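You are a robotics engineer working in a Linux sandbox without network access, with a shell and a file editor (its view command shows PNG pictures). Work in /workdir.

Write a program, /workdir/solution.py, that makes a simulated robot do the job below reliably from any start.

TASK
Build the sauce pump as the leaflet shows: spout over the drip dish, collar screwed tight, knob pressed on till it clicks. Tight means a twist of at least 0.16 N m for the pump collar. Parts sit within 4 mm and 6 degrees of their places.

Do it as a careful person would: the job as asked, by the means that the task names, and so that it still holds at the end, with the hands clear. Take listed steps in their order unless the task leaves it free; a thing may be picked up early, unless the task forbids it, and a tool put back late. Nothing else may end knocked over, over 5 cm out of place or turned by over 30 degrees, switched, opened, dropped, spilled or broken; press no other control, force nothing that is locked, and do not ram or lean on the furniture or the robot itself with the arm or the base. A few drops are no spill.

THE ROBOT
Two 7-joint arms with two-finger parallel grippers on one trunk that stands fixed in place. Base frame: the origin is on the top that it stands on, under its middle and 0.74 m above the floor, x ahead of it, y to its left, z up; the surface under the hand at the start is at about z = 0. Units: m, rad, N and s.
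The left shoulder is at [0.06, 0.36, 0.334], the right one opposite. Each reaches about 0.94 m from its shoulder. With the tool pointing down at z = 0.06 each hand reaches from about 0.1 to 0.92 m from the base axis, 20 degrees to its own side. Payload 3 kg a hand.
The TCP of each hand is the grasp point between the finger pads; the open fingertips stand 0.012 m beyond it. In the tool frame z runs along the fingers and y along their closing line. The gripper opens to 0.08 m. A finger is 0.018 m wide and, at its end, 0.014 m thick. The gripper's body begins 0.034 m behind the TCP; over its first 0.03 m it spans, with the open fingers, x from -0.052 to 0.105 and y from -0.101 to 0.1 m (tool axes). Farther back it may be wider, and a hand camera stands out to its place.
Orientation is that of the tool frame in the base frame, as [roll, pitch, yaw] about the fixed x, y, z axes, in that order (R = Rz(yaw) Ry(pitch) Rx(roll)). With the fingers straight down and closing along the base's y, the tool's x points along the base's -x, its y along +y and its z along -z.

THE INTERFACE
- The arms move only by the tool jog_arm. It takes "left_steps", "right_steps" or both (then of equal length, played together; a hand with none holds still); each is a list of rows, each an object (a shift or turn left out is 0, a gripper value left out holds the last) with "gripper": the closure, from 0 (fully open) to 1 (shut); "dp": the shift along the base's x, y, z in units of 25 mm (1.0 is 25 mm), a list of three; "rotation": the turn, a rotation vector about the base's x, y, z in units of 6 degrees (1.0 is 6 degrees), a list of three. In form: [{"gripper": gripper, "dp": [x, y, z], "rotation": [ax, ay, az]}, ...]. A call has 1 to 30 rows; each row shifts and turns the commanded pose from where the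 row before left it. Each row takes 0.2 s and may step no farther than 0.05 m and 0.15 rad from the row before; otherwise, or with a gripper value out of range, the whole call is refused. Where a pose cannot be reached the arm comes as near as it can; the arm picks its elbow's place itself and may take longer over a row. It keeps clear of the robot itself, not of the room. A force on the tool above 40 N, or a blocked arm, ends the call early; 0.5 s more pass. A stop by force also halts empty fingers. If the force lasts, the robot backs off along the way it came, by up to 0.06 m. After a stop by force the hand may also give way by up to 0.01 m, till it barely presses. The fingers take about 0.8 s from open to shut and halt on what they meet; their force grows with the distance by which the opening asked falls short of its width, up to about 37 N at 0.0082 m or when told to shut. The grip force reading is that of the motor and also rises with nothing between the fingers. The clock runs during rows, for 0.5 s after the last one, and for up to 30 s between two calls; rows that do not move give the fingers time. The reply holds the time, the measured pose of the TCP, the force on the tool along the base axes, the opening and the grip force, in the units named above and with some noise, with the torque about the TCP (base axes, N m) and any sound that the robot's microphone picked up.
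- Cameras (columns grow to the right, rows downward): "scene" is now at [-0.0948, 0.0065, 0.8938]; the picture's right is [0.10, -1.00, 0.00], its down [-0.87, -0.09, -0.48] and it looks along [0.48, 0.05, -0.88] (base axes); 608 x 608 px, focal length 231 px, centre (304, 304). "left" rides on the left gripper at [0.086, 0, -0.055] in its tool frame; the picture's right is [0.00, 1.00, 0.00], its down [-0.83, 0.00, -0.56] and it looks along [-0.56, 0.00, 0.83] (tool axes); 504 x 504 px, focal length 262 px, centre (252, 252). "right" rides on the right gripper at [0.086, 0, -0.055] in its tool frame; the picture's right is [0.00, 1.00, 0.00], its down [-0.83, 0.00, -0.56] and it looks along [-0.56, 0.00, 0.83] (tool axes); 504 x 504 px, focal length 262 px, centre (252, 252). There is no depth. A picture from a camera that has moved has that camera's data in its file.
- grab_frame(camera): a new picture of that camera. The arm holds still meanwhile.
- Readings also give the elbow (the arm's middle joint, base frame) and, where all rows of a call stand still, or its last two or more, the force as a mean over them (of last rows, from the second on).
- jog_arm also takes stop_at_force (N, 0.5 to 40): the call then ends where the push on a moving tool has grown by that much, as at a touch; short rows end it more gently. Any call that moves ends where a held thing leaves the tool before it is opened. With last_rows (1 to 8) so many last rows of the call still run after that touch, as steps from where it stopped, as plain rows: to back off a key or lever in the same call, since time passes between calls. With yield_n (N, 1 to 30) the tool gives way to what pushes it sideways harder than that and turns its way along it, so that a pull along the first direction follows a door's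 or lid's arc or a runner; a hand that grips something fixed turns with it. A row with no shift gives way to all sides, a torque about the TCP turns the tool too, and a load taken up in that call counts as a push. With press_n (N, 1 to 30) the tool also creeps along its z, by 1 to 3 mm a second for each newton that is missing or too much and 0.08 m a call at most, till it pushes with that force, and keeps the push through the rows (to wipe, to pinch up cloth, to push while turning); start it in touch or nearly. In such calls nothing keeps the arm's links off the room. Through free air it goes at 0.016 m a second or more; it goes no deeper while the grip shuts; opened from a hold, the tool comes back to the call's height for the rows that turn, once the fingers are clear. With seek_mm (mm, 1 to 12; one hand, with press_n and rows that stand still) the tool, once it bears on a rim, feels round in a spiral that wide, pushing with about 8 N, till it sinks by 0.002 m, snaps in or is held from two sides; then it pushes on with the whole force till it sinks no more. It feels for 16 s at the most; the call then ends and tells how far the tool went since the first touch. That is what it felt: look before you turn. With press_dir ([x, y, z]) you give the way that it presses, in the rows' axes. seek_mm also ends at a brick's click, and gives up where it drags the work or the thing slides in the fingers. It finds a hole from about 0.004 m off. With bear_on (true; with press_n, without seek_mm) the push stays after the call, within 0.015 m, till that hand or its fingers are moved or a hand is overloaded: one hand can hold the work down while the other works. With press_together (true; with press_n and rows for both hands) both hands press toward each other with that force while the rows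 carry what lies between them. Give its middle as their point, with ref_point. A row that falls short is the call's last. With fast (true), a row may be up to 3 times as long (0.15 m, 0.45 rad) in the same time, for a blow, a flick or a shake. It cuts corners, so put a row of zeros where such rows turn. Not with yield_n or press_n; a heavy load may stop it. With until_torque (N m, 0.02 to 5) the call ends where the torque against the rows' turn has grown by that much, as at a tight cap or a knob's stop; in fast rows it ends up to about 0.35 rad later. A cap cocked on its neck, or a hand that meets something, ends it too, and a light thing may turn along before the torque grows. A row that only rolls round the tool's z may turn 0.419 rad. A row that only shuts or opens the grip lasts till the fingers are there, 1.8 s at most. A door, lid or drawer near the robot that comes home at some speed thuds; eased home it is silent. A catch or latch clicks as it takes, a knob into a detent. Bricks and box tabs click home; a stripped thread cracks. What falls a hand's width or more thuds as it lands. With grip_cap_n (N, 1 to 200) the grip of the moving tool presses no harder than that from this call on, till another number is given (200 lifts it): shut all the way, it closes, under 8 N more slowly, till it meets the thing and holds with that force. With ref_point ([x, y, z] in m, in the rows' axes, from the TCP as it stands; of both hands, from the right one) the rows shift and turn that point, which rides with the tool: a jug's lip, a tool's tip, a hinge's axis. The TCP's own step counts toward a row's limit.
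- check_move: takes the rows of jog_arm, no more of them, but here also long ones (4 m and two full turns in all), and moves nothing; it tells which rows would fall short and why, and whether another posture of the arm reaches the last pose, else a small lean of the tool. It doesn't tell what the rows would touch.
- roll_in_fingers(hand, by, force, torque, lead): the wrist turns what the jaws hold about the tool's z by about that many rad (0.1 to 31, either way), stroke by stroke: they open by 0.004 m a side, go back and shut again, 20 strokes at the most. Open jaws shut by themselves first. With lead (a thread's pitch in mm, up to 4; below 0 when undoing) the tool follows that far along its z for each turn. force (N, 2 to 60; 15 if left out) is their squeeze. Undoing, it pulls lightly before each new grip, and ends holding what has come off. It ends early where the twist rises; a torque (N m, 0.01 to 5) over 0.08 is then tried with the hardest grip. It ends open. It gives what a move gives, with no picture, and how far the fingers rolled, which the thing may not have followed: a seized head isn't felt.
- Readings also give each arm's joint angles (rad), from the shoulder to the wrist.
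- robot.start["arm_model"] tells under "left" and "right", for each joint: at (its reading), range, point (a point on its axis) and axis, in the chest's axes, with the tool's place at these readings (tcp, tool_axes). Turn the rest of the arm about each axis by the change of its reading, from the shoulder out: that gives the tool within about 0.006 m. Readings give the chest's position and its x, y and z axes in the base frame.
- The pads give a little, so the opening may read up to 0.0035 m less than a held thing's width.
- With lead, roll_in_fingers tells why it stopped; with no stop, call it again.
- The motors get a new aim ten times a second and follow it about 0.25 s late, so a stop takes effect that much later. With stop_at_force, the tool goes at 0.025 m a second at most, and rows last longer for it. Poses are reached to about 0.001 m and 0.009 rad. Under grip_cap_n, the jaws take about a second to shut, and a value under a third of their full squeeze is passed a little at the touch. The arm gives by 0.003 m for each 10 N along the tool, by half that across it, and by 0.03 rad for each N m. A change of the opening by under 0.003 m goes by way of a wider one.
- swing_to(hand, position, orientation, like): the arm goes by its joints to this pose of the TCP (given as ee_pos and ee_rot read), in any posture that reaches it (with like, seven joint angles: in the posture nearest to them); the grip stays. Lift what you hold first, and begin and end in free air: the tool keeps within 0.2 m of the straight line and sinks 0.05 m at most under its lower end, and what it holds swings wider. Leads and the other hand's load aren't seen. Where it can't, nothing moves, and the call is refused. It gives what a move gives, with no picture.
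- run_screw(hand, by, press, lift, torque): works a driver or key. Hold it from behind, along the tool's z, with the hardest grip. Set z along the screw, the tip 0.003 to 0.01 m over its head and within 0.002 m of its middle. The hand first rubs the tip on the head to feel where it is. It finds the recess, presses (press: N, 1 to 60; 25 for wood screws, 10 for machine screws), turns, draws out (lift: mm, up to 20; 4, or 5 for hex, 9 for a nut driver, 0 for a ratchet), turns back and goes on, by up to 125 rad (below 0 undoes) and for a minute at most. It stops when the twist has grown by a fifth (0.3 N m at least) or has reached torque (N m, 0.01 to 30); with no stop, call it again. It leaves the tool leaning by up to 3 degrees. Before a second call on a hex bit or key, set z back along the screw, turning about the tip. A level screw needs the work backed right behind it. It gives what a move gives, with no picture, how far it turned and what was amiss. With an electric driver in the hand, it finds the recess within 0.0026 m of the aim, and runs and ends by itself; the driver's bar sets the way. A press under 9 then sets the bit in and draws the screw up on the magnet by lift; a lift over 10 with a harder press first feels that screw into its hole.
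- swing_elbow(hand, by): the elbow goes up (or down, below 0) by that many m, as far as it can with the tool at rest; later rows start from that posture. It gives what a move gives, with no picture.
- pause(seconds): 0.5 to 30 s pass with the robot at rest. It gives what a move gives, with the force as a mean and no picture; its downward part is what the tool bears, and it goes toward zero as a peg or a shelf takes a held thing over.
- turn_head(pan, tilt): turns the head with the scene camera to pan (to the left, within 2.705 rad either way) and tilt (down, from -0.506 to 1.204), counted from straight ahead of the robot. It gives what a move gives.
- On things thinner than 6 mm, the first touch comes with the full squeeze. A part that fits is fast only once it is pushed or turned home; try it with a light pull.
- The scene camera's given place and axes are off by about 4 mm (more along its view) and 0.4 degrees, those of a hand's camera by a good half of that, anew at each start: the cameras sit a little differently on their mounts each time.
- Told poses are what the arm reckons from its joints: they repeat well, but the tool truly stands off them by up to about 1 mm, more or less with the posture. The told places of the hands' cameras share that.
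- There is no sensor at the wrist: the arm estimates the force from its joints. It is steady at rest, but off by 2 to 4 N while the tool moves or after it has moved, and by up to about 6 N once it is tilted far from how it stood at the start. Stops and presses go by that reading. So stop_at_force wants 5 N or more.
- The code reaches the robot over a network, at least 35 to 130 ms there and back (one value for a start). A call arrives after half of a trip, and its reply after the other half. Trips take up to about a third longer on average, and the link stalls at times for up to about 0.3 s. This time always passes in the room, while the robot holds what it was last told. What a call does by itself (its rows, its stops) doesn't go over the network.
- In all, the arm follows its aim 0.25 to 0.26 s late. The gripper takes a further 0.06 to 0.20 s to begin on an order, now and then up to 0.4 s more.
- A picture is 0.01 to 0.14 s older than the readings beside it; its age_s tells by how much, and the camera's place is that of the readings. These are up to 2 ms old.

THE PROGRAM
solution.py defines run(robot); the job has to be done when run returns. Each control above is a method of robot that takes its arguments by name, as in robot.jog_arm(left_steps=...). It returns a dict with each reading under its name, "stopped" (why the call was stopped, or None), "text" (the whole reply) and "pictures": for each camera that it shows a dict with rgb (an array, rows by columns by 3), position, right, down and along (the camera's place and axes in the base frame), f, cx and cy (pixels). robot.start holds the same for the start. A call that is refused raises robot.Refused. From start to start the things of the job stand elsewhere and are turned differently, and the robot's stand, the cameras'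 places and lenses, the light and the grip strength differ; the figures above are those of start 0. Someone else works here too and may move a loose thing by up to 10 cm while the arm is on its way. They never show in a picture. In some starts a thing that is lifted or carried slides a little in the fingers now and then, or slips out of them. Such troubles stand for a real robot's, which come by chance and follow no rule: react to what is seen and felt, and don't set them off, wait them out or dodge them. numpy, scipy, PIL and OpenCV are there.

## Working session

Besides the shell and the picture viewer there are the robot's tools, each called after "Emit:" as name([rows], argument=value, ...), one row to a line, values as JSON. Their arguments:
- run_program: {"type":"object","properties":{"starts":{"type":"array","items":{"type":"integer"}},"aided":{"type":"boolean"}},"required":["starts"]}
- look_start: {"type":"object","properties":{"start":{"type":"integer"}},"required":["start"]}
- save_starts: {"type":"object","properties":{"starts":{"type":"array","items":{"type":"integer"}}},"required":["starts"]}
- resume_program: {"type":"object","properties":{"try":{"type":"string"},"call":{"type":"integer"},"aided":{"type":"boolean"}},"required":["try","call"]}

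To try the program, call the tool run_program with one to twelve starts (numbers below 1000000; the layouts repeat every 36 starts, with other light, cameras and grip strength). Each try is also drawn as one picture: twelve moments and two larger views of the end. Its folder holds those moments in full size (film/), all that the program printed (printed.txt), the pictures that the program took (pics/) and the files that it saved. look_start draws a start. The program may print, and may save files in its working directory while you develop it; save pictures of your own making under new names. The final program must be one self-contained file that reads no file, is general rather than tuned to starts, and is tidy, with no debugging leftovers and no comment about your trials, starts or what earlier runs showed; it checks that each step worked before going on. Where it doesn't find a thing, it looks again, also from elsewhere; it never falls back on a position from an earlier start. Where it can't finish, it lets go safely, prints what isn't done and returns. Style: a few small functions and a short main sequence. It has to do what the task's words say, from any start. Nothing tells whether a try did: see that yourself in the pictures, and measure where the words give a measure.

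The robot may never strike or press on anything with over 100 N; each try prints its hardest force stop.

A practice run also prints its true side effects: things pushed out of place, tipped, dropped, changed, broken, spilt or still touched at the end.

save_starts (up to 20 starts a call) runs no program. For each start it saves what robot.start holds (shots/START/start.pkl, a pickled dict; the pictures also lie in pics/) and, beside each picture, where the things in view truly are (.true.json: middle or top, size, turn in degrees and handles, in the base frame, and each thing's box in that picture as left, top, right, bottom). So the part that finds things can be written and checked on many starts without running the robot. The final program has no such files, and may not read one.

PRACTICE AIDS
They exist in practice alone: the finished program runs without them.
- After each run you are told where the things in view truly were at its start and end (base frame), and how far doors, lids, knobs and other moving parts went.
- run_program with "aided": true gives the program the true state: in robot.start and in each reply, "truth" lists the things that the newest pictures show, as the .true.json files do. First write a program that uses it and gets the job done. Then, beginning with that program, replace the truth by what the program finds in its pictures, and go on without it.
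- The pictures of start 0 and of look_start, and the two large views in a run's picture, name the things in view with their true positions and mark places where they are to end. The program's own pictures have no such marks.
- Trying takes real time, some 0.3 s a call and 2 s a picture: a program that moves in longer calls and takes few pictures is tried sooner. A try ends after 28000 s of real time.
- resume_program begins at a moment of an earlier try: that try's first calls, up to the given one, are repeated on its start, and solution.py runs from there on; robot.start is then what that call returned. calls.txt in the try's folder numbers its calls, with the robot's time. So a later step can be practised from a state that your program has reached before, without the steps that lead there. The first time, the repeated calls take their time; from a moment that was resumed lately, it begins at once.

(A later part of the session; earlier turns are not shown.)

```bash
cd /workdir && cat src/see.py src/find.py
```

```text
# ---------------------------------------------------------------- seeing

LENS = shift([.0857, 0, -.0546]) @ spin(Y, -34) @ spin(Z, 90)


def blur(image, sigma):
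    return cv2.GaussianBlur(image, (0, 0), sigma)


def morph(image, operation, size):
    return cv2.morphologyEx(np.float32(image), operation, cv2.getStructuringElement(cv2.MORPH_ELLIPSE, (size, size)))


def sample(image, uv):
    """Image values at rows of pixel places; zero outside the picture."""
    out = cv2.remap(image, uv.reshape(-1, uv.shape[-2], 2).astype(np.float32) - .5, None, cv2.INTER_LINEAR)
    return out.reshape(uv.shape[:-1] + image.shape[2:])


def edge_map(rgb):
    """Strength and direction of the edges, the direction as a doubled angle."""
    tone = blur(np.log(rgb.astype(np.float32) + 25), .6)
    gx, gy = (cv2.Scharr(tone, -1, *d) / 32 for d in ((1, 0), (0, 1)))
    field = np.dstack([(gy * gy - gx * gx).sum(2), -2 * (gx * gy).sum(2)])
    energy = (gx * gx + gy * gy).sum(2)
    return field / (.5 * energy + blur(energy, 2) + .0015)[..., None]


def colour_mask(rgb, colour):
    """Pixels that are striped, blue, green or plain (steel, white, black); print on orange cloth doesn't count."""
    r, g, b = np.moveaxis(blur(rgb.astype(np.float32), .7) + 12, 2, 0)
    blue, green = (b > 1.2 * r) & (b > 1.05 * g), (g > 1.2 * r) & (g > 1.15 * b)
    wood = (r > 1.45 * b) & (r < 1.6 * g)
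    warmth, redness = (np.median(np.append(ratio[wood], usual)) for ratio, usual in ((r / b, 2), (r / g, 1.3)))
    cloth = morph(morph(r > 1.25 * redness * g, cv2.MORPH_OPEN, 5), cv2.MORPH_CLOSE, 25) > 0
    if colour == "striped":
        stripes = morph(g, cv2.MORPH_CLOSE, 7) > 1.15 * morph(g, cv2.MORPH_OPEN, 7) + 1
        return morph(morph(stripes & ~cloth, cv2.MORPH_CLOSE, 7), cv2.MORPH_OPEN, 9)
    mask = {"blue": blue, "green": green, "plain": ~(blue | green | cloth | (r > .74 * warmth * b))}[colour]
    return morph(morph(mask, cv2.MORPH_OPEN, 3), cv2.MORPH_CLOSE, 9)


def agreement(edges, way):
    """How well sampled edges agree with these directions, from -1 to 1."""
    u, v = way[..., 0], way[..., 1]
    return (edges[..., 0] * (u * u - v * v) + 2 * edges[..., 1] * u * v) / (u * u + v * v + 1e-9)


class View:
    """One picture of a hand's camera, with the hand that is in front of it."""

    def __init__(self, picture, arm):
        self.arm, self.rgb, self.edges = arm, picture["rgb"], edge_map(picture["rgb"])
        self.told = frame(picture["position"], [picture[k] for k in ("right", "down", "along")])
        self.f, self.centre = picture["f"], np.array([picture["cx"], picture["cy"]])
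        self.tool = self.told @ inv(LENS)
        self.screens = [(gripper(round(1000 * arm.opening), seen=True), self.tool)]

    @lru_cache(40)
    def stencil(self, colour):
        """The same view, showing only what has this colour."""
        view = copy(self)
        view.rgb = np.dstack([blur(np.float32(200) * colour_mask(self.rgb, colour), 1.2)] * 3)
        view.edges = edge_map(view.rgb + 200)
        return view

    @property
    def T(self):
        return self.told @ self.arm.mount

    def project(self, local):
        return self.centre + self.f * local[..., :2] / np.maximum(local[..., 2:], 1e-3)

    def pixels(self, points):
        return self.project(carry(inv(self.T), points))

    def shows(self, points, others=()):
        """Which points lie in the picture and are not behind the hand or the other things."""
        seen = (np.abs(self.pixels(points) - self.centre) < self.centre - 4).all(-1)
        for shape, T in [*self.screens, *others]:
            own = carry(inv(T), np.vstack([points, self.T[:3, 3]]))
            own, eye = own[:-1], own[-1]
            way = eye - own
            reach = np.clip(((shape.middle - own) * way).sum(1) / (way * way).sum(1), 0, 1)
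            near = seen & (norm(own + reach[:, None] * way - shape.middle, axis=1) < shape.radius)
            if near.any():
                seen[near] = ~shape.hides(own[near], eye)
        return seen

    def outline(self, shape, T, others, steps):
        """Visible edge points of a shape, their normals and lengths in pixels, and the agreement across them."""
        points, along, length = shape.outline(spot(inv(T), self.T[:3, 3]))
        seen = self.shows(carry(T, points), others)
        if not seen.any():
            return np.zeros((0, 3)), np.zeros((0, 2)), np.zeros(0), np.zeros((0, len(steps)))
        points, ahead = carry(T, points[seen]), carry(T, points[seen] + 1e-4 * along[seen])
        uv = self.pixels(points)
        way = unit(self.pixels(ahead) - uv)
        normal = way[:, ::-1] * [1, -1]
        profile = agreement(sample(self.edges, uv[:, None] + steps[:, None] * normal[:, None]), way[:, None])
        return points, normal, length[seen] * self.f / norm(points - self.T[:3, 3], axis=1), profile

    def offsets(self, shape, T, others, reach):
        """Per edge point: pixels to the nearest fitting edge, a weight, and the effect of moving the point."""
        steps = np.arange(-2 * reach - 1, 2 * reach + 1.1, .5)
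        points, normal, length, profile = self.outline(shape, T, others, steps)
        lower, mid, upper = profile[:, :-2], profile[:, 1:-1], profile[:, 2:]
        merit = mid * (mid >= np.maximum(lower, upper)) * np.exp(-.5 * (steps[1:-1] / reach) ** 2)
        pick = np.arange(len(points)), merit.argmax(1)
        bend = np.maximum(2 * mid[pick] - lower[pick] - upper[pick], 1e-6)
        offset = steps[1:-1][pick[1]] + np.clip(.25 * (upper[pick] - lower[pick]) / bend, -.5, .5)
        p = carry(inv(self.T), points)
        slope = np.column_stack([normal, -(normal * p[:, :2]).sum(1) / p[:, 2]]) * self.f / p[:, 2:]
        return points, offset, np.maximum(merit[pick], 0) * np.minimum(length, 8) / 8, slope @ self.T[:3, :3].T


def lever(points, slope, hub):
    """Effect on each edge point of shifts, and of turns about a hub."""
    return np.hstack([slope, np.cross(points - hub, slope)])


def fit(shape, T, views, others, slack, first_reach, axes=np.eye(4), hub=None, start=None):
    """Pull a shape's outline onto the pictures' edges; slack is how far pose T may be off along the axes."""
    hub, P, A = shape.middle if hub is None else hub, T if start is None else start, np.kron(np.eye(2), axes[:3, :3])
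    stiff = A @ np.diag(1 / np.square(slack)) @ A.T
    for reach in np.geomspace(first_reach, 1, 8):
        H, g = stiff.copy(), stiff @ gap(P @ shift(hub), T @ shift(hub))
        for view in views:
            points, offset, weight, slope = view.offsets(shape, P, others, reach)
            J = lever(points, slope, spot(P, hub))
            H, g = H + (J.T * weight) @ J, g + (J.T * weight) @ offset
        P = nudged(P, np.linalg.solve(H, g), hub)
    return P


def matched(shape, T, views, others):
    """How many pixels of the visible outline lie on fitting edges, and how many there are."""
    outlines = [view.outline(shape, T, others, np.array([-.6, 0, .6]))[2:] for view in views]
    return sum(profile.max(1) @ length for length, profile in outlines), sum(length.sum() for length, _ in outlines)


def support(shape, T, views, others):
    """Mean agreement of the pictures' edges with the visible outline."""
    good, size = matched(shape, T, views, others)
    return good / (size + 30)


# ---------------------------------------------------------------- finding

FLAT, LOOSE = (.02, .02, .0003, .002, .002, .2), (.01, .01, .003, .1, .1, .3)  # how far a pose may be off, in m and rad
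SNUG = (.0008, .0008, .0003, .001, .001, .008)
SIGHTS = unit(np.array([ring(np.sqrt(1 - z * z), z, n=233)[89 * i % 233] for i, z in enumerate(np.linspace(-1, 1, 233))]))


def covered(view, items, margin=0):
    """Mask of the pixels that these shapes cover, grown by a margin."""
    mask = np.zeros(view.rgb.shape[:2], np.uint8)
    for shape, T in items:
        for piece in shape.pieces:
            local = carry(inv(view.T) @ T, piece)
            if (local[:, 2] > .005).sum() > 2:
                cv2.fillConvexPoly(mask, cv2.convexHull(view.project(local[local[:, 2] > .005]).astype(np.int32)), 1)
    return cv2.dilate(mask, np.ones((2 * margin + 1,) * 2)) > 0


def unexplained(view, name, things):
    """Mask of the pixels that show neither the robot nor another thing that is known."""
    known = [(SHAPES[n], T) for n, T in things.items() if n != name and (name in FIXTURES or n not in BENEATH)]
    return ~covered(view, [*view.screens, (TRUNK, np.eye(4)), *known], 1)


@lru_cache(None)
def sketches(shape):
    """For each line of sight, some points of the outline and then a point just beside each along its edge."""
    found = []
    for sight in SIGHTS:
        points, along, length = shape.outline(shape.middle + .35 * sight)
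        pick = np.searchsorted(np.cumsum(length), np.linspace(.01, .99, 44) * length.sum())
        found.append(np.vstack([points[pick], points[pick] + .002 * along[pick]]))
    return np.array(found, np.float32)


def rough_scores(shape, poses, views, fields):
    """For each pose, how well its outline agrees with the spread edges in all views that show it."""
    total, seen = np.zeros((2, len(poses)))
    for view, field in zip(views, fields):
        inside = np.flatnonzero((np.abs(view.pixels(spot(poses, shape.middle)) / view.centre - 1) < 1 + shape.radius).all(1))
        for part in (inside[i:i + 2000] for i in range(0, len(inside), 2000)):
            local = (inv(view.T) @ poses[part]).astype(np.float32)
            sight = (spot(local, shape.middle)[:, None] @ local[:, :3, :3])[:, 0] @ -SIGHTS.T
            uv = view.project(carry(local, sketches(shape)[sight.argmax(1)]))
            found = sample(field, uv[:, :44])
            total[part] += agreement(found, uv[:, 44:] - uv[:, :44]).mean(1)
            seen[part] += found[..., 2].mean(1)
    return total / (seen + .8)


def spread_edges(views, mask, step):
    """Mean edge field of some versions of one view, spread by about a step, with the mask as third layer."""
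    fields = [blur(view.edges * mask[..., None], 430 * step) for view in views]
    return np.dstack([np.mean([f / (norm(f, axis=2, keepdims=True) + .0012 / step) for f in fields], 0), mask])


def floor_height(things, places):
    """Height of the table or board under each place."""
    on = [(np.abs(carry(inv(T), places)[..., :2]) < SHAPES[n].half[:2]).all(-1) for n, T in things.items() if "board" in n]
    return .008 * np.any([np.zeros(places.shape[:-1], bool)] + on, 0)


def air(name, poses, things):
    """How far a part at each pose is above the nearest level, table or board, that lies under it."""
    gaps = SHAPES[name].lowest(poses)[..., None] - floor_height(things, carry(poses, SHAPES[name].corners))
    return np.take_along_axis(gaps, np.abs(gaps).argmin(-1)[..., None], -1)[..., 0]


def resting_poses(name, stencils, masks, things, step):
    """Poses all over the table, in the ways it rests, at which most views show the thing's colour."""
    shape, (_, core, _, attitudes) = SHAPES[name], LOOKS[name]
    table = np.mgrid[-.06:.7:step, -.66:.7:step, 0:1].T
    if name not in FIXTURES:
        table[..., 2] = floor_height(things, table)
    poses, apart = [], [cv2.distanceTransform(np.uint8(s.rgb[..., 0] < 100), cv2.DIST_L2, 3) for s in stencils]
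    for tilt, turns in attitudes:
        attitude = spin(X, tilt) @ shift(-np.divide(core, 1000))
        places, votes = table - Z * shape.lowest(attitude), 0
        for view, mask, distance in zip(stencils, masks, apart):
            uv = view.pixels(places)
            votes += (sample(mask, uv) > .9) * np.where(sample(distance, uv) < 1 + 160 * shape.radius, 1, -1)
        poses.append((shift(places[votes > 0])[:, None] @ spin(Z, turns) @ attitude).reshape(-1, 4, 4))
    return np.concatenate(poses)


def varied(shape, poses, score, apart, count):
    """The best few poses that differ from each other, with a leaning toward different ways of resting."""
    marks, score, best = carry(poses, shape.middle + np.diag(shape.half)), score * (score > .05), []
    while len(best) < count and score.any():
        best.append(k := score.argmax())
        score *= (norm(marks - marks[k], axis=2).max(1) > apart) * (1 - .08 * (poses[:, 2, :3] @ poses[k, 2, :3] > .9))
    return poses[best]


def guesses(name, views, things, step):
    """The likeliest few poses of a thing, at first resting flat and then shaken about."""
    shape, stencils, free = SHAPES[name], [view.stencil(LOOKS[name][0]) for view in views], name in PARTS
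    masks = [np.float32(unexplained(view, name, things)) for view in views]
    fields = [spread_edges(pair, m, step) for *pair, m in zip(stencils, telling(name, views), masks)]
    poses = resting_poses(name, stencils, masks, things, step)
    poses = varied(shape, poses, rough_scores(shape, poses, views, fields), 3 * step, 20 if free else 12)
    if not len(poses):
        return poses
    for size in (1, 1, .6, .4, .3):
        steps = RANDOM.normal(0, size, (80, len(poses), 6)) * [step, step, .003 * free, .12 * free, .12 * free, .08]
        tried = np.concatenate([poses[None], nudged(poses, steps, shape.middle)])
        score = rough_scores(shape, tried.reshape(-1, 4, 4), views, fields).reshape(tried.shape[:2])
        score -= 20 * np.maximum(np.abs(air(name, tried, things) - .002) - .003, 0) if free else 0
        poses = tried[score.argmax(0), range(len(poses))]
    return varied(shape, poses, score.max(0), step / 2, 20 if free else 6)


def contrast(name, T, stencils, things):
    """How much of the thing's colour there is inside its outline, and how little just outside."""
    inside, outside = [[100]], [[0] * 20]
    for view in stencils:
        free, (own, rim, halo) = unexplained(view, name, things), (covered(view, [(SHAPES[name], T)], m) for m in (0, 2, 8))
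        inside.append(view.rgb[own & free, 0])
        outside.append(view.rgb[halo & ~rim & free, 0])
    return (np.concatenate(inside).mean() / 200) ** .5 * (1 - np.concatenate(outside).mean() / 250) ** (2 * (name in PARTS))


def glint(T, views, things):
    """How much brighter than its rim the middle of a ball at pose T is, summed over the views that show it."""
    middle, total = spot(T, SHAPES["ball"].middle), 0
    for view in views:
        rings = np.array([middle + ring(r, 0) @ view.T[:3, :3].T for r in (.0008, .002, .0035, .0065)])
        red = sample(np.float32(view.rgb[..., 0]), view.pixels(rings))
        if view.shows(middle[None], placed(things, "ball"))[0]:
            total += np.clip(red[:3].max() / (np.percentile(red[3], 70) + 10) - 1, 0, .6)
    return total


def telling(name, views):
    """The versions of the views whose edges tell most about the thing."""
    return [view.stencil(LOOKS[name][0]) for view in views] if name == "spring" else views


def placed(things, *but):
    return [(SHAPES[name], T) for name, T in things.items() if name not in but]


def rating(name, T, views, things):
    """How well a thing at pose T explains the pictures' edges and colours."""
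    views = [view for view in views if view.shows(carry(T, SHAPES[name].corners)).any()]
    edges = support(SHAPES[name], T, telling(name, views), placed(things, name))
    return edges * contrast(name, T, [view.stencil(LOOKS[name][0]) for view in views], things)


def rested(name, T, things):
    """The pose set down on the table or a board, if it is close to that."""
    shape = SHAPES[name]
    if name not in PARTS or name == "ball":
        T = shift(spot(T, shape.middle)) @ spin(Z, heading(T)) @ shift(-shape.middle)
    height = air(name, T, things) if name in PARTS else T[2, 3]
    return shift(-Z * height) @ T if abs(height) < .005 else T


def search(name, views, things):
    """Poses at which the thing may be, the likeliest first."""
    shape, step, found = SHAPES[name], np.clip(SHAPES[name].radius / 13, .004, .016), []
    for T in guesses(name, views, things, step):
        near = [view for view in views if view.shows(carry(T, shape.corners)).any()]
        T = fit(shape, T, telling(name, near), placed(things, name), LOOSE if name in PARTS else FLAT, 2 + 300 * step)
        score = rating(name, T, near, things) * (glint(T, near, things) if name == "ball" else 1)
        sunk = max(0, -air(name, T, things) - .003) * (name in PARTS)
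        buried = name in PARTS and any(shape.room(T[None], *thing) < -.005 for thing in placed(things, name, *BENEATH))
        if score > LOOKS[name][2] and not buried:
            found.append((score * (1 - .3 / len(near) - 40 * sunk), rested(name, T, things)))
    return [T for _, T in sorted(found, key=lambda f: -f[0])]


def wire_scores(poses, view, edges):
    """For each pose of the spring, how well the edges run along its wire, and not beside it."""
    local = carry(np.float32(inv(view.T) @ poses), np.float32(WIRE))
    uv = view.project(local)
    way = np.gradient(uv, axis=1)
    across, length = unit(way)[..., ::-1] * [1, -1] * view.f * .0012 / local[..., 2:], norm(way, axis=-1)
    found = sum(k * sample(edges, uv + s * across) for s, k in ((-1.8, -.3), (-.9, .4), (0, .2), (.9, .4), (1.8, -.3)))
    return (agreement(found, way) * length).sum(1) / length.sum(1)


def trace_spring(view, posed, steps):
    """Shake steps from the spring's supposed pose, and its turn about itself, until its wire fits the picture best."""
    edges = blur(view.edges, .7)
    merit = lambda s: wire_scores(posed(s[:, :6]) @ spin(Z, 90 * s[:, 6]), view, edges) - .004 * (s[:, :6] ** 2).sum(1)
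    steps = np.column_stack([steps, RANDOM.uniform(0, 4, len(steps))])
    steps = steps[np.argsort(-merit(steps))[:50]]
    for size in np.geomspace(.3, .04, 16):
        tried = steps + RANDOM.normal(0, size, (40, *steps.shape)) * np.linspace(0, 1.5, 40)[:, None, None]
        score = merit(tried.reshape(-1, 7)).reshape(40, -1)
        steps = tried[score.argmax(0), range(len(steps))][np.argsort(-score.max(0))[:3 + len(steps) * 3 // 4]]
    return posed(steps[0, :6])


def unspun(name, P, T):
    """Pose P of a round thing, turned about itself to be most like pose T."""
    R = inv(P) @ T
    if name == "ball":
        return shift(spot(P, SHAPES[name].middle) - spot(T, SHAPES[name].middle)) @ T
    return P @ turn(Z * np.arctan2(R[1, 0] - R[0, 1], R[0, 0] + R[1, 1])) if name in PARTS[2:] else P


def refit(name, T, views, things, tight, loose, axes=np.eye(4), hub=None):
    """Fit a thing that should be at pose T; a pose farther off is taken only where it fits clearly better."""
    shape, others = SHAPES[name], placed(things, name)
    hub = shape.middle if hub is None else hub
    posed = lambda steps: nudged(T, steps * loose @ np.kron(np.eye(2), axes[:3, :3]).T, hub)
    steps = RANDOM.normal(0, 1, (4000, 6)) * RANDOM.uniform(.2, 2, (4000, 1))
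    if name == "spring":
        return unspun(name, trace_spring(views[-1], posed, steps), T)
    fields = [spread_edges([view], np.float32(~covered(view, view.screens, 1)), .006) for view in views]
    starts = posed(steps[np.argsort(-rough_scores(shape, posed(steps), views, fields))[:6]])
    fits = [fit(shape, T, views, others, tight, 5, axes, hub)]
    fits += [fit(shape, T, views, others, loose, 5, axes, hub, P) for P in (T, *starts)]
    good, size = np.array([matched(shape, P, views, others) for P in fits]).T
    return unspun(name, fits[np.argmax(good - .3 * size + (.04 * size + 15) * (np.arange(len(fits)) == 0))], T)


def calibrate(arms, views, things):
    """Fit the cameras' mounts to the open finger pads and, together with their places, to the big flat things."""
    names, bare = [name for name in FIXTURES if name in things], [copy(view) for view in views]
    for view in bare:
        view.screens = []
    for reach in (7, 5, 3, 2, 2, 1.5, 1, 1):
        H = np.diag(np.r_[np.tile([.002] * 3 + [.004] * 3, 2), np.tile([.05, .05, .0002, .001, .001, .5], len(names))] ** -2.)
        g = H[:, :12] @ np.concatenate([gap(arm.mount, np.eye(4)) for arm in arms])
        sightings = [(view, None, view.offsets(PADS, view.tool, [], reach)) for view in bare]
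        sightings += [(view, name, view.offsets(SHAPES[name], things[name], placed(things, name), min(reach, 3)))
                      for view in views for name in names]
        for view, name, (points, offset, weight, slope) in sightings:
            J = np.zeros((len(points), len(H) // 6, 6))
            J[:, arms.index(view.arm)] = -lever(points, slope, view.T[:3, 3]) @ np.kron(np.eye(2), view.T[:3, :3])
            if name:
                J[:, 2 + names.index(name)] = lever(points, slope, things[name][:3, 3])
            J = J.reshape(len(points), len(H))
            H, g = H + (J.T * weight) @ J, g + (J.T * weight) @ offset
        steps = np.linalg.solve(H, g).reshape(-1, 6)
        for arm, step in zip(arms, steps):
            arm.mount = nudged(arm.mount, step)
        for name, step in zip(names, steps[2:]):
            things[name] = nudged(things[name], step * [1, 1, 0, 0, 0, 1])
```

```bash
cd /workdir && cat src/arm.py src/bench.py src/plan.py
```

```text
# ---------------------------------------------------------------- arms

REST = np.array([0, -.3, 0, 2.2, 0, 1.2, 0])
SWEEP = np.array([.6, .6, .5, .5, .3, .35, .2])
BOUNDS = np.array([[-.35, -.66, 0], [.66, .95, 1.2]])


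class Arm:
    """One arm: its kinematics, its rough form as balls, and its present state."""

    def __init__(self, hand, start):
        model, chest = start["arm_model"][hand], np.array(start["chest position"])
        self.hand, self.zero, self.load, self.mount = hand, np.array(model["at"]), None, np.eye(4)
        self.bias = np.zeros(6)
        self.low, self.high = np.array(model["range"]).T
        self.axes, self.points = unit(np.array(model["axis"])), np.array(model["point"]) + chest
        self.tool = frame(model["tcp"] + chest, model["tool_axes"])
        self.twists = np.zeros((7, 4, 4))
        self.twists[:, :3, :3] = np.cross(np.eye(3), self.axes[:, None])
        self.twists[:, :3, 3] = np.cross(self.points, self.axes)
        (shoulder, _, upper, elbow, wrist, _, flange), axes = self.points, self.axes
        fore = axes[4] * ((elbow - wrist) @ axes[4])
        balls = [(0, shoulder + s * axes[1], .075) for s in (-.06, .06)]
        balls += [(2, shoulder + s * (upper - shoulder), .07) for s in (.35, .6, .85)]
        balls += [(3, elbow + s * axes[3], .068) for s in (-.05, .05)]
        balls += [(4, wrist + s * fore, .062) for s in (.8, .6, .4)]
        balls += [(4, wrist + a * fore + s * axes[5], r) for a, r in ((.22, .055), (0, .062)) for s in (-.065, .065)]
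        balls += [(5, flange - s * self.tool[:3, 2], .055) for s in (.09, .14)]
        self.ball_links, self.ball_points, self.radii = map(np.array, zip(*balls))
        self.note(start)

    def note(self, reply):
        read = lambda key: np.array(reply[f"{self.hand}_{key}"])
        self.q, self.opening = read("joint angles"), float(read("grip_width"))
        self.told = shift(read("ee_pos")) @ turn(Rotation.from_euler("xyz", read("ee_rot")).as_rotvec())

    @property
    def T(self):
        """The tool's pose, made to agree with the place of its camera."""
        return nudged(self.told, self.bias)

    def shape(self):
        return gripper(2 * round(500 * self.opening))

    def held(self):
        """The part in the hand, if any, as a list of shape and pose."""
        return [(SHAPES[self.load.name], self.T @ self.load.pose)] if self.load else []

    def links(self, q):
        a = (q - self.zero)[..., None, None]
        steps = np.eye(4) + np.sin(a) * self.twists + (1 - np.cos(a)) * (self.twists @ self.twists)
        return np.stack(list(accumulate(np.moveaxis(steps, -3, 0), np.matmul)), -3)

    def form(self, q):
        """Tool poses and ball centres in these postures."""
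        links = self.links(q)
        own = links[..., self.ball_links, :3, :]
        return links[..., -1, :, :] @ self.tool, (own[..., :3] * self.ball_points[:, None]).sum(-1) + own[..., 3]

    def strain(self, q):
        """How awkward postures are, joint by joint."""
        limits = np.exp((self.low - q) / .2) + np.exp((q - self.high) / .2)
        return 2 * limits + np.array([.1, .05, .1, 0, .1, .03, .02]) * (q - REST) ** 2

    def solve(self, goals, q, easing=0, rounds=8):
        """Postures that reach the goals, found from postures q, and which of them do reach."""
        for i in range(easing + rounds):
            links = self.links(q)
            tool = links[:, -1] @ self.tool
            axes = (links[..., :3, :3] * self.axes[:, None]).sum(-1)
            points = (links[..., :3, :3] * self.points[:, None]).sum(-1) + links[..., :3, 3]
            J = np.concatenate([np.cross(axes, tool[:, None, :3, 3] - points), .3 * axes], -1)
            miss = gap(tool, goals) * [1, 1, 1, .3, .3, .3]
            ease = np.clip((self.strain(q - .01) - self.strain(q + .01)) * 8, -.3, .3) * (i < easing)
            left = miss - (J * ease[..., None]).sum(1)
            step = ease + (J @ np.linalg.solve(J.transpose(0, 2, 1) @ J + 2e-4 * np.eye(6), left[..., None]))[..., 0]
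            q = np.clip(q + step / np.maximum(1, 2 * np.abs(step).max(1, keepdims=True)), self.low + .05, self.high - .05)
        return q, norm(miss, axis=1) < 5e-4


def tool_room(hand, load, tools, obstacles):
    """Free room round a hand, and the load in it, at each tool pose."""
    room = np.full(tools.shape[:-2], np.inf)
    for shape, poses in [(hand, tools)] + ([(SHAPES[load.name], tools @ load.pose)] if load else []):
        room = np.min([room, shape.lowest(poses)] + [shape.room(poses, *thing) for thing in obstacles], 0)
    return room


def arm_room(arm, q, hand, load, other, other_q, obstacles):
    """Free room round the arm, and between its hand and the robot, in each posture."""
    tools, centres = arm.form(q)
    other_tool, other_centres = other.form(other_q)
    rooms = [np.minimum(centres - BOUNDS[0], BOUNDS[1] - centres).min(-1) - arm.radii]
    rooms += [shape.distance(carry(inv(T), centres), .12) - arm.radii
              for shape, T in [*obstacles, (other.shape(), other_tool)]]
    rooms += [TRUNK.distance(centres[..., 5:, :], .12) - arm.radii[5:] - .005]
    rooms += [(norm(centres[..., None, :] - other_centres, axis=-1) - other.radii).min(-1) - arm.radii - .015]
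    rooms += [(norm(centres[..., -6:, None, :] - centres[..., None, :3, :], axis=-1) - arm.radii[:3]).min(-1) - .06]
    near = np.concatenate([centres[..., :7, :], np.broadcast_to(other_centres, centres.shape)], -2)
    for shape, poses in [(hand, tools)] + ([(SHAPES[load.name], tools @ load.pose)] if load else []):
        corners = carry(poses, shape.corners)[..., :2]
        rooms += [np.minimum(corners - BOUNDS[0, :2], BOUNDS[1, :2] - corners).min(-1)]
        rooms += [shape.distance(carry(inv(poses), near), .12) - np.r_[arm.radii[:7], other.radii + .015]]
        rooms += [shape.room(poses, *body)[..., None] for body in ((other.shape(), other_tool), (TRUNK, np.eye(4)))]
    return np.concatenate(rooms, -1).min(-1)


# ---------------------------------------------------------------- moving

PARK = np.array([0, -.6, 0, 1.9, 0, 1.6, 0])
SEEDS = REST + np.array([[0, 0, 0, 0, 0, 0, -1.8], [0, 0, 0, 0, 0, 0, .8], [-1.2, -.5, 1.2, .4, 0, 0, -1],
                         [1.2, -.5, -1.2, .4, 0, 0, -1], [-.6, .6, .3, .3, 1.6, 0, 0], [.6, .6, -.3, .3, -1.6, 0, 0]])


class Bench:
    """The robot, and what it knows of the things on the table."""

    def __init__(self, robot):
        self.robot, self.things, self.built, self.heard, self.mishaps = robot, {}, [], "", 0
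        self.empty, self.taken_from = [], None  # places where a part wasn't after all; where the held part lay
        self.arms = [Arm(hand, robot.start) for hand in ("left", "right")]

    def call(self, control, **arguments):
        try:
            reply = getattr(self.robot, control)(**arguments)
        except self.robot.Refused as refusal:
            raise Trouble(f"a move was refused: {refusal}")
        for arm in self.arms:
            arm.note(reply)
        self.heard += "".join(line for line in reply["text"].splitlines() if line.startswith("heard"))
        return reply

    def look(self, arm):
        view = View(self.robot.grab_frame(camera=arm.hand)["pictures"][arm.hand], arm)
        arm.bias, other = gap(arm.told, view.tool), self.other(arm)
        view.screens += [(other.shape(), other.T)] if other.load else []
        return view

    def other(self, arm):
        return self.arms[arm is self.arms[0]]

    def obstacles(self, *but):
        return placed(self.things, *but)

    def room(self, arm, q):
        """Free room round the arm as it is now, in each of these postures."""
        hand, other = arm.shape(), self.other(arm)
        obstacles = self.obstacles(arm.load and arm.load.name) + other.held()
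        return np.minimum(tool_room(hand, arm.load, arm.form(q)[0], obstacles),
                          arm_room(arm, q, hand, arm.load, other, other.q, obstacles))

    def postures(self, arm, paths, load=None):
        """For each path of tool poses: the easiest free postures along it, and their cost."""
        seeds = np.tile(SEEDS, (len(paths), 1))
        paths = np.repeat(paths, len(SEEDS), 0)
        way = paths[:, 0, :2, 3] - .2 * paths[:, 0, :2, 2] - arm.points[0, :2]
        seeds[:, 0] += np.arctan2(way[:, 1], way[:, 0]) * arm.axes[0, 2]
        q, ok = arm.solve(paths[:, 0], seeds, easing=22)
        track, cost = np.repeat(q[:, None], paths.shape[1], 1), np.full(len(q), np.inf)
        for i in range(1, paths.shape[1]):
            track[ok, i], reached = arm.solve(paths[ok, i], track[ok, i - 1])
            ok[ok] = reached & (np.abs(track[ok, i] - track[ok, i - 1]).max(1) < .7)
        other = self.other(arm)
        other_q = other.q if other.load and not load else PARK
        room = arm_room(arm, track[ok], gripper(60), load, other, other_q, self.obstacles(load and load.name)).min(1)
        cost[ok] = np.where(room > .003, arm.strain(track[ok]).sum(2).max(1) + .01 / (room + .002), np.inf)
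        best = cost.reshape(-1, len(SEEDS)).argmin(1) + np.arange(0, len(q), len(SEEDS))
        return track[best], cost[best]

    def open_way(self, arm, a, b, margin):
        """Does the way between two postures keep the margin, or gain room where it starts or ends with less?"""
        length = norm((b - a) * SWEEP)
        s = np.linspace(0, 1, 3 + int(length / .012))
        q = a + s[:, None] * (b - a)
        for part in (np.r_[0:len(s) - 1:5, -1], slice(None)):
            room = self.room(arm, q[part])
            need = np.minimum(room[0] + .05 * length * s[part], room[-1] + .05 * length * (1 - s[part]))
            if (room < np.minimum(margin, need) - .002).any():
                return False
        return True

    def waypoints(self, arm, ends, spread, margin):
        """Free postures round the two ends of a move, and between them and the parked one."""
        q = np.repeat(ends, 70, 0)
        steps = RANDOM.normal([.4, 0, .8, 0, 0, 0], [.5, .5, .4, 1, 1, 2], (140, 6)) * RANDOM.uniform(.02, .25, (140, 1))
        near, _ = arm.solve(nudged(arm.form(q)[0], steps), q + RANDOM.normal(0, spread / 3, q.shape), rounds=10)
        far = RANDOM.dirichlet([.6] * 3, 70) @ np.vstack([ends, PARK]) + RANDOM.normal(0, spread, (70, 7))
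        nodes = np.clip(np.vstack([near, far, PARK]), arm.low + .1, arm.high - .1)
        return nodes[self.room(arm, nodes) > .004 + margin / 3]

    def route(self, arm, goal):
        """Postures that lead round everything from the present one to the goal."""
        ends = np.array([arm.q, goal])
        if self.open_way(arm, *ends, .022):
            return ends
        for spread, margin in ((.2, .022), (.4, .022), (.2, .014), (.7, .014), (.3, .009), (1, .009)):
            nodes = np.vstack([ends, self.waypoints(arm, ends, spread, margin)])
            heights = arm.form(nodes)[0][:, 2, 3] * bool(arm.load)
            cost = .08 + norm((nodes[:, None] - nodes) * SWEEP, axis=2) ** 2 + np.abs(heights[:, None] - heights)
            free = lru_cache(None)(lambda a, b: self.open_way(arm, nodes[a], nodes[b], margin))
            for _ in range(250):
                far, before = dijkstra(cost, indices=1, return_predecessors=True)
                way = [0]
                while way[-1] > 1 or len(way) == 1:
                    way.append(before[way[-1]])
                if way[-1] < 0:
                    break
                shut = next((pair for pair in zip(way, way[1:]) if not free(*pair)), None)
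                if not shut:
                    short = [0]
                    while short[-1] != 1:
                        short.append(next(k for k in way[::-1] if free(short[-1], k)))
                    return nodes[short]
                cost[shut] = cost[shut[::-1]] = 0
        raise Trouble(f"no free way for the {arm.hand} arm")

    def swing(self, arm, a, b):
        """Go from posture a to posture b, in halves where the robot finds the tool's way too crooked."""
        T = arm.form(b)[0]
        try:
            reply = self.call("swing_to", hand=arm.hand, position=T[:3, 3].tolist(), like=b.tolist(),
                              orientation=Rotation.from_matrix(T[:3, :3]).as_euler("xyz").tolist())
        except Trouble:
            if np.abs(b - a).max() < .3:
                raise
            self.swing(arm, a, (a + b) / 2)
            return self.swing(arm, (a + b) / 2, b)
        if reply["stopped"]:
            raise Trouble(f"the {arm.hand} arm was stopped: {reply['stopped']}")

    def travel(self, arm, goal):
        if np.abs(goal - arm.q).max() > .025:
            way = self.route(arm, goal)
            for a, b in zip(way, way[1:]):
                self.swing(arm, a, b)

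    def jog(self, arm, rows, **options):
        return self.call("jog_arm", **{arm.hand + "_steps": rows}, **options)

    def glide(self, arm, T, pace=.02, **options):
        """Move the tool straight to pose T; tells whether something stopped it."""
        step = gap(arm.T, T)
        n = min(30, 1 + int(max(norm(step[:3]) / pace, norm(step[3:]) / .1)))
        row = {"dp": (step[:3] / n / .025).tolist(), "rotation": (np.degrees(step[3:]) / n / 6).tolist()}
        return self.jog(arm, [row] * n, **options)["stopped"]

    def grip(self, arm, opening):
        if abs(min(opening, .08) - arm.opening) > .0015 or not opening:
            self.jog(arm, [{"gripper": float(np.clip(1 - opening / .08, 0, 1))}])


# ---------------------------------------------------------------- planning

Way = namedtuple("Way", "point width turns slants cost")
Grip = namedtuple("Grip", "name pose width final")  # a part's pose in the tool frame, and whether it can be built in so
Grasp = namedtuple("Grasp", "tool grip opening cost")
ROUND, TOP, SIDE = np.arange(0, 360, 15), np.arange(-60, 61, 15), np.arange(75, 286, 15)
WAYS = {  # grip point and width in mm; turns of the hand about the part's axis, its slants from that axis; cost
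    "jar": [Way((0, 0, 104), 58, (0, 180), TOP[3:], 0), Way((-20, 0, 104), 58, (0,), TOP, .6), Way((20, 0, 104), 58, (180,), TOP, .6)]
    + [Way((x, 0, 105), 3, (90, 270), TOP, 2) for x in (-58, 58)],
    "body": [Way((0, 0, 130), 35, ROUND, TOP[3:6], 0)] + [Way((0, 0, 85 - z), 33, ROUND, SIDE, z / 25) for z in (0, 10, 25, 45)],
    "ball": [Way((0, 0, 8), 16, ROUND, TOP, 0)],
    "spring": [Way((0, 0, 65), 26, ROUND, TOP, 0)] + [Way((0, 0, z), 26, ROUND, SIDE, z / 50) for z in (12, 25)],
    "plunger": [Way((0, 0, z), 12, ROUND, TOP, (82 - z) / 30) for z in (82, 72)]
    + [Way((0, 0, z), width, ROUND, SIDE, 0) for z, width in ((7, 28), (28, 12), (42, 12))],
    "collar": [Way((0, 0, 16.5), 46, ROUND, TOP, 0), Way((0, 0, 10), 46, ROUND, TOP, .2), Way((0, 0, 4), 46, ROUND, SIDE, 0)],
    "knob": [Way((0, 0, 20), 38, ROUND, TOP, 0), Way((0, 0, 3), 22, ROUND, SIDE, 0)],
}
PASSING = 2.5  # the cost of passing a part from hand to hand
MARGINS = (.003, .002, .0005, -.002)  # the room asked for round a grasping hand: first on a plain grid of grasps, then wriggling


def backed(tools, distances, way=None):
    """Each tool pose drawn back by the distances, along its own axis or along a way in base axes."""
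    steps = np.array(distances)[:, None]
    return tools[:, None] @ shift(-Z * steps) if way is None else shift(way * steps) @ tools[:, None]


def hands_on(way, attitudes):
    """Tool poses in a part's own frame, from the hand's turn, slant and lean in degrees and its offsets in mm."""
    turns, slants, leans, aside, back = np.moveaxis(attitudes, -1, 0)
    offsets = np.stack([aside, 0 * back, -back], -1) / 1000
    return shift(np.divide(way.point, 1000)) @ spin(Z, turns) @ spin(Y, slants) @ spin(X, leans) @ DOWN @ shift(offsets)


def plain_attitudes(turns, slants):
    return np.reshape(np.meshgrid(turns, slants, 0., 0., 2.5), (5, -1)).T


def steep(tools):
    return (tools[..., 2, 2] < -.5) & (np.abs(tools[..., 2, 1]) < .45)


def wriggled(way, P, attitudes, around, lean):
    """The roomiest of the attitudes, each shaken about for more room, and then for an upright hand and a deep hold."""
    def merit(tried):
        tools = P @ hands_on(way, tried)
        room = tool_room(gripper(way.width + 10), None, backed(tools, [0, .025, .06]), around).min(1)
        return 1000 * np.minimum(room, .004) - 3 * tools[:, 2, 2] - .2 * norm(tried[:, 3:], axis=1) + 99 * steep(tools)

    best = attitudes + [0, 0, 0, 0, 4]
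    best = best[np.argsort(-merit(best))[:40]]
    low, high = [-720, way.slants[0], -lean, -4, 1], [720, way.slants[-1], lean, 4, 9]
    for size in np.geomspace(1, .1, 24):
        steps = RANDOM.normal(0, size, (6, *best.shape)) * [10 * (way.turns is ROUND), 10, lean / 3, 2, 2]
        tried = np.concatenate([best[None], np.clip(best + steps, low, high)])
        score = merit(tried.reshape(-1, 5)).reshape(len(tried), -1)
        best = tried[score.argmax(0), range(len(best))][np.argsort(-score.max(0))[:3 + len(best) * 5 // 6]]
    return best


def free_grasps(way, P, tools, own, around, margin):
    """For each tool pose: the least rise and widest opening that let the hand come in and shut freely, and their cost."""
    left, point = np.arange(len(tools)), spot(P, np.divide(way.point, 1000))
    for extra, rise in ((e, r) for e in (18, 10) for r in (0, .002, .004, .006, .008, .01)):
        tried, opening = shift(Z * rise) @ tools[left], min(80, way.width + extra)
        room = tool_room(gripper(way.width), None, tried, around)
        free = (room > margin / 2) & (np.abs(spot(inv(tried), point)) < [.007, .003, .0095]).all(1)
        rooms = tool_room(gripper(opening), None, backed(tried[free], [0, .005, .012, .022, .035, .05, .07]), [*around, own])
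        room[free] = np.where(rooms[:, 0] > margin / 2, rooms[:, 1:].min(1), -1)
        free &= room > margin
        for k in np.flatnonzero(free):
            yield left[k], tried[k], opening, 40 * rise + 4 / extra + .003 / max(room[k], .001)
        left = left[~free]


def leaves_room(grip):
    """Can the other hand take a part by its top while it is held so?"""
    way = WAYS[grip.name][0]
    takers = hands_on(way, plain_attitudes(ROUND[::2], 0))
    return gripper(way.width).room(takers, gripper(grip.width), inv(grip.pose)).max() > .008


def grasps(bench, name, margin):
    """The ways to take hold of a part where it is; one that is held already is taken by its top alone."""
    own, holder = (SHAPES[name], bench.things[name]), [(arm.shape(), arm.T) for arm in bench.arms if arm.load]
    around = bench.obstacles(name) + holder
    ends = [np.eye(4), spin(X, 180) @ shift(-.075 * Z)] if name == "spring" and not holder else [np.eye(4)]
    for P, way in ((own[1] @ end, way) for end in ends for way in WAYS[name] if not (holder and way.slants is SIDE)):
        final, level = way.slants is not SIDE, np.degrees(np.arctan2(P[2, 1], P[2, 0])) * (way.turns is ROUND)
        attitudes = plain_attitudes(np.add(way.turns, level), way.slants)
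        attitudes = attitudes[steep(P @ hands_on(way, attitudes))]
        if margin < MARGINS[0] and len(attitudes):
            attitudes = wriggled(way, P, attitudes, [*around, own, (TRUNK, np.eye(4))], 25 if name == "ball" else 4)
        tools, slants = P @ hands_on(way, attitudes), attitudes[:, 1]
        costs = way.cost + 1 + tools[:, 2, 2] + 2 * np.abs(tools[:, 2, 1]) + final * ((slants / 60) ** 2 + (slants > 20) * .5)
        for k, tool, opening, price in free_grasps(way, P, tools, own, around, margin):
            grip = Grip(name, inv(tool) @ P, way.width, final)
            if final or leaves_room(grip):
                yield Grasp(tool, grip, opening, costs[k] + price + RANDOM.random() * bench.mishaps)


def set_down(bench, arm, grip, goals, rise):
    """The cheapest way to lower a held part onto one of the goal poses: its cost, that goal, and a posture over it,
    if possible a little aside so that the hand's camera sees past the part."""
    tools, around = goals @ inv(grip.pose), bench.obstacles(grip.name)
    for aside, price in ((.045, 0), (0, .5)):
        paths = np.concatenate([backed(tools, [rise, rise, rise / 2, 0], Z), backed(tools, [.035, .07])], 1)
        paths[:, 0, :2, 3] -= aside * tools[:, :2, 0]
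        keep = np.flatnonzero(tool_room(gripper(min(80, grip.width + 10)), None, paths, around).min(1) > .0004)
        keep = keep[tool_room(gripper(grip.width), grip, paths[keep, :2], around).min(1) > .005]
        track, cost = bench.postures(arm, paths[keep], grip) if len(keep) else (None, np.array([np.inf]))
        if cost.min() < np.inf:
            return cost.min() + price, goals[keep[cost.argmin()]], track[cost.argmin(), 0]
    return np.inf, None, None


def choose(bench, name, margin):
    """The cheapest free arm, grasp and posture with which a part can be built in or passed on, or None."""
    found, options = list(grasps(bench, name, margin)), []
    tools = np.array([g.tool for g in found]).reshape(-1, 4, 4)
    paths = np.concatenate([backed(tools, [0, .035, .07]), backed(tools, [.03, .06], Z)], 1)
    for arm in (arm for arm in bench.arms if found and not arm.load):
        track, cost = bench.postures(arm, paths)
        options += [(c + g.cost + PASSING * (not g.grip.final), arm, g, q[2]) for c, g, q in zip(cost, found, track) if c < np.inf]
    least, best = np.inf, None
    for cost, arm, grasp, posture in sorted(options, key=lambda option: option[0]):
        if cost + .7 > least:
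            break
        cost += set_down(bench, arm, grasp.grip, *targets(bench, name))[0] if grasp.grip.final else .7
        if cost < least:
            least, best = cost, (arm, grasp, posture)
    return best


def offering(bench, arm):
    """A posture that holds the part out in free air, its top up or toward the other hand."""
    side, top = np.sign(arm.points[0, 1]), SHAPES[arm.load.name].corners[:, 2].max()
    leans, turns = np.reshape(np.meshgrid([0, 25, 50], ROUND), (2, -1))
    tools = shift([.4, 0, .42]) @ spin(X, side * leans) @ spin(Z, turns) @ shift(-top * Z) @ inv(arm.load.pose)
    track, cost = bench.postures(arm, backed(tools, [0, .07]), arm.load)
    cost += leans / 50 + side * tools[:, 1, 2] + RANDOM.random(len(cost)) * bench.mishaps
    if cost.min() == np.inf:
        raise Trouble(f"the {arm.load.name} can't be held out")
    return track[cost.argmin(), 0]
```

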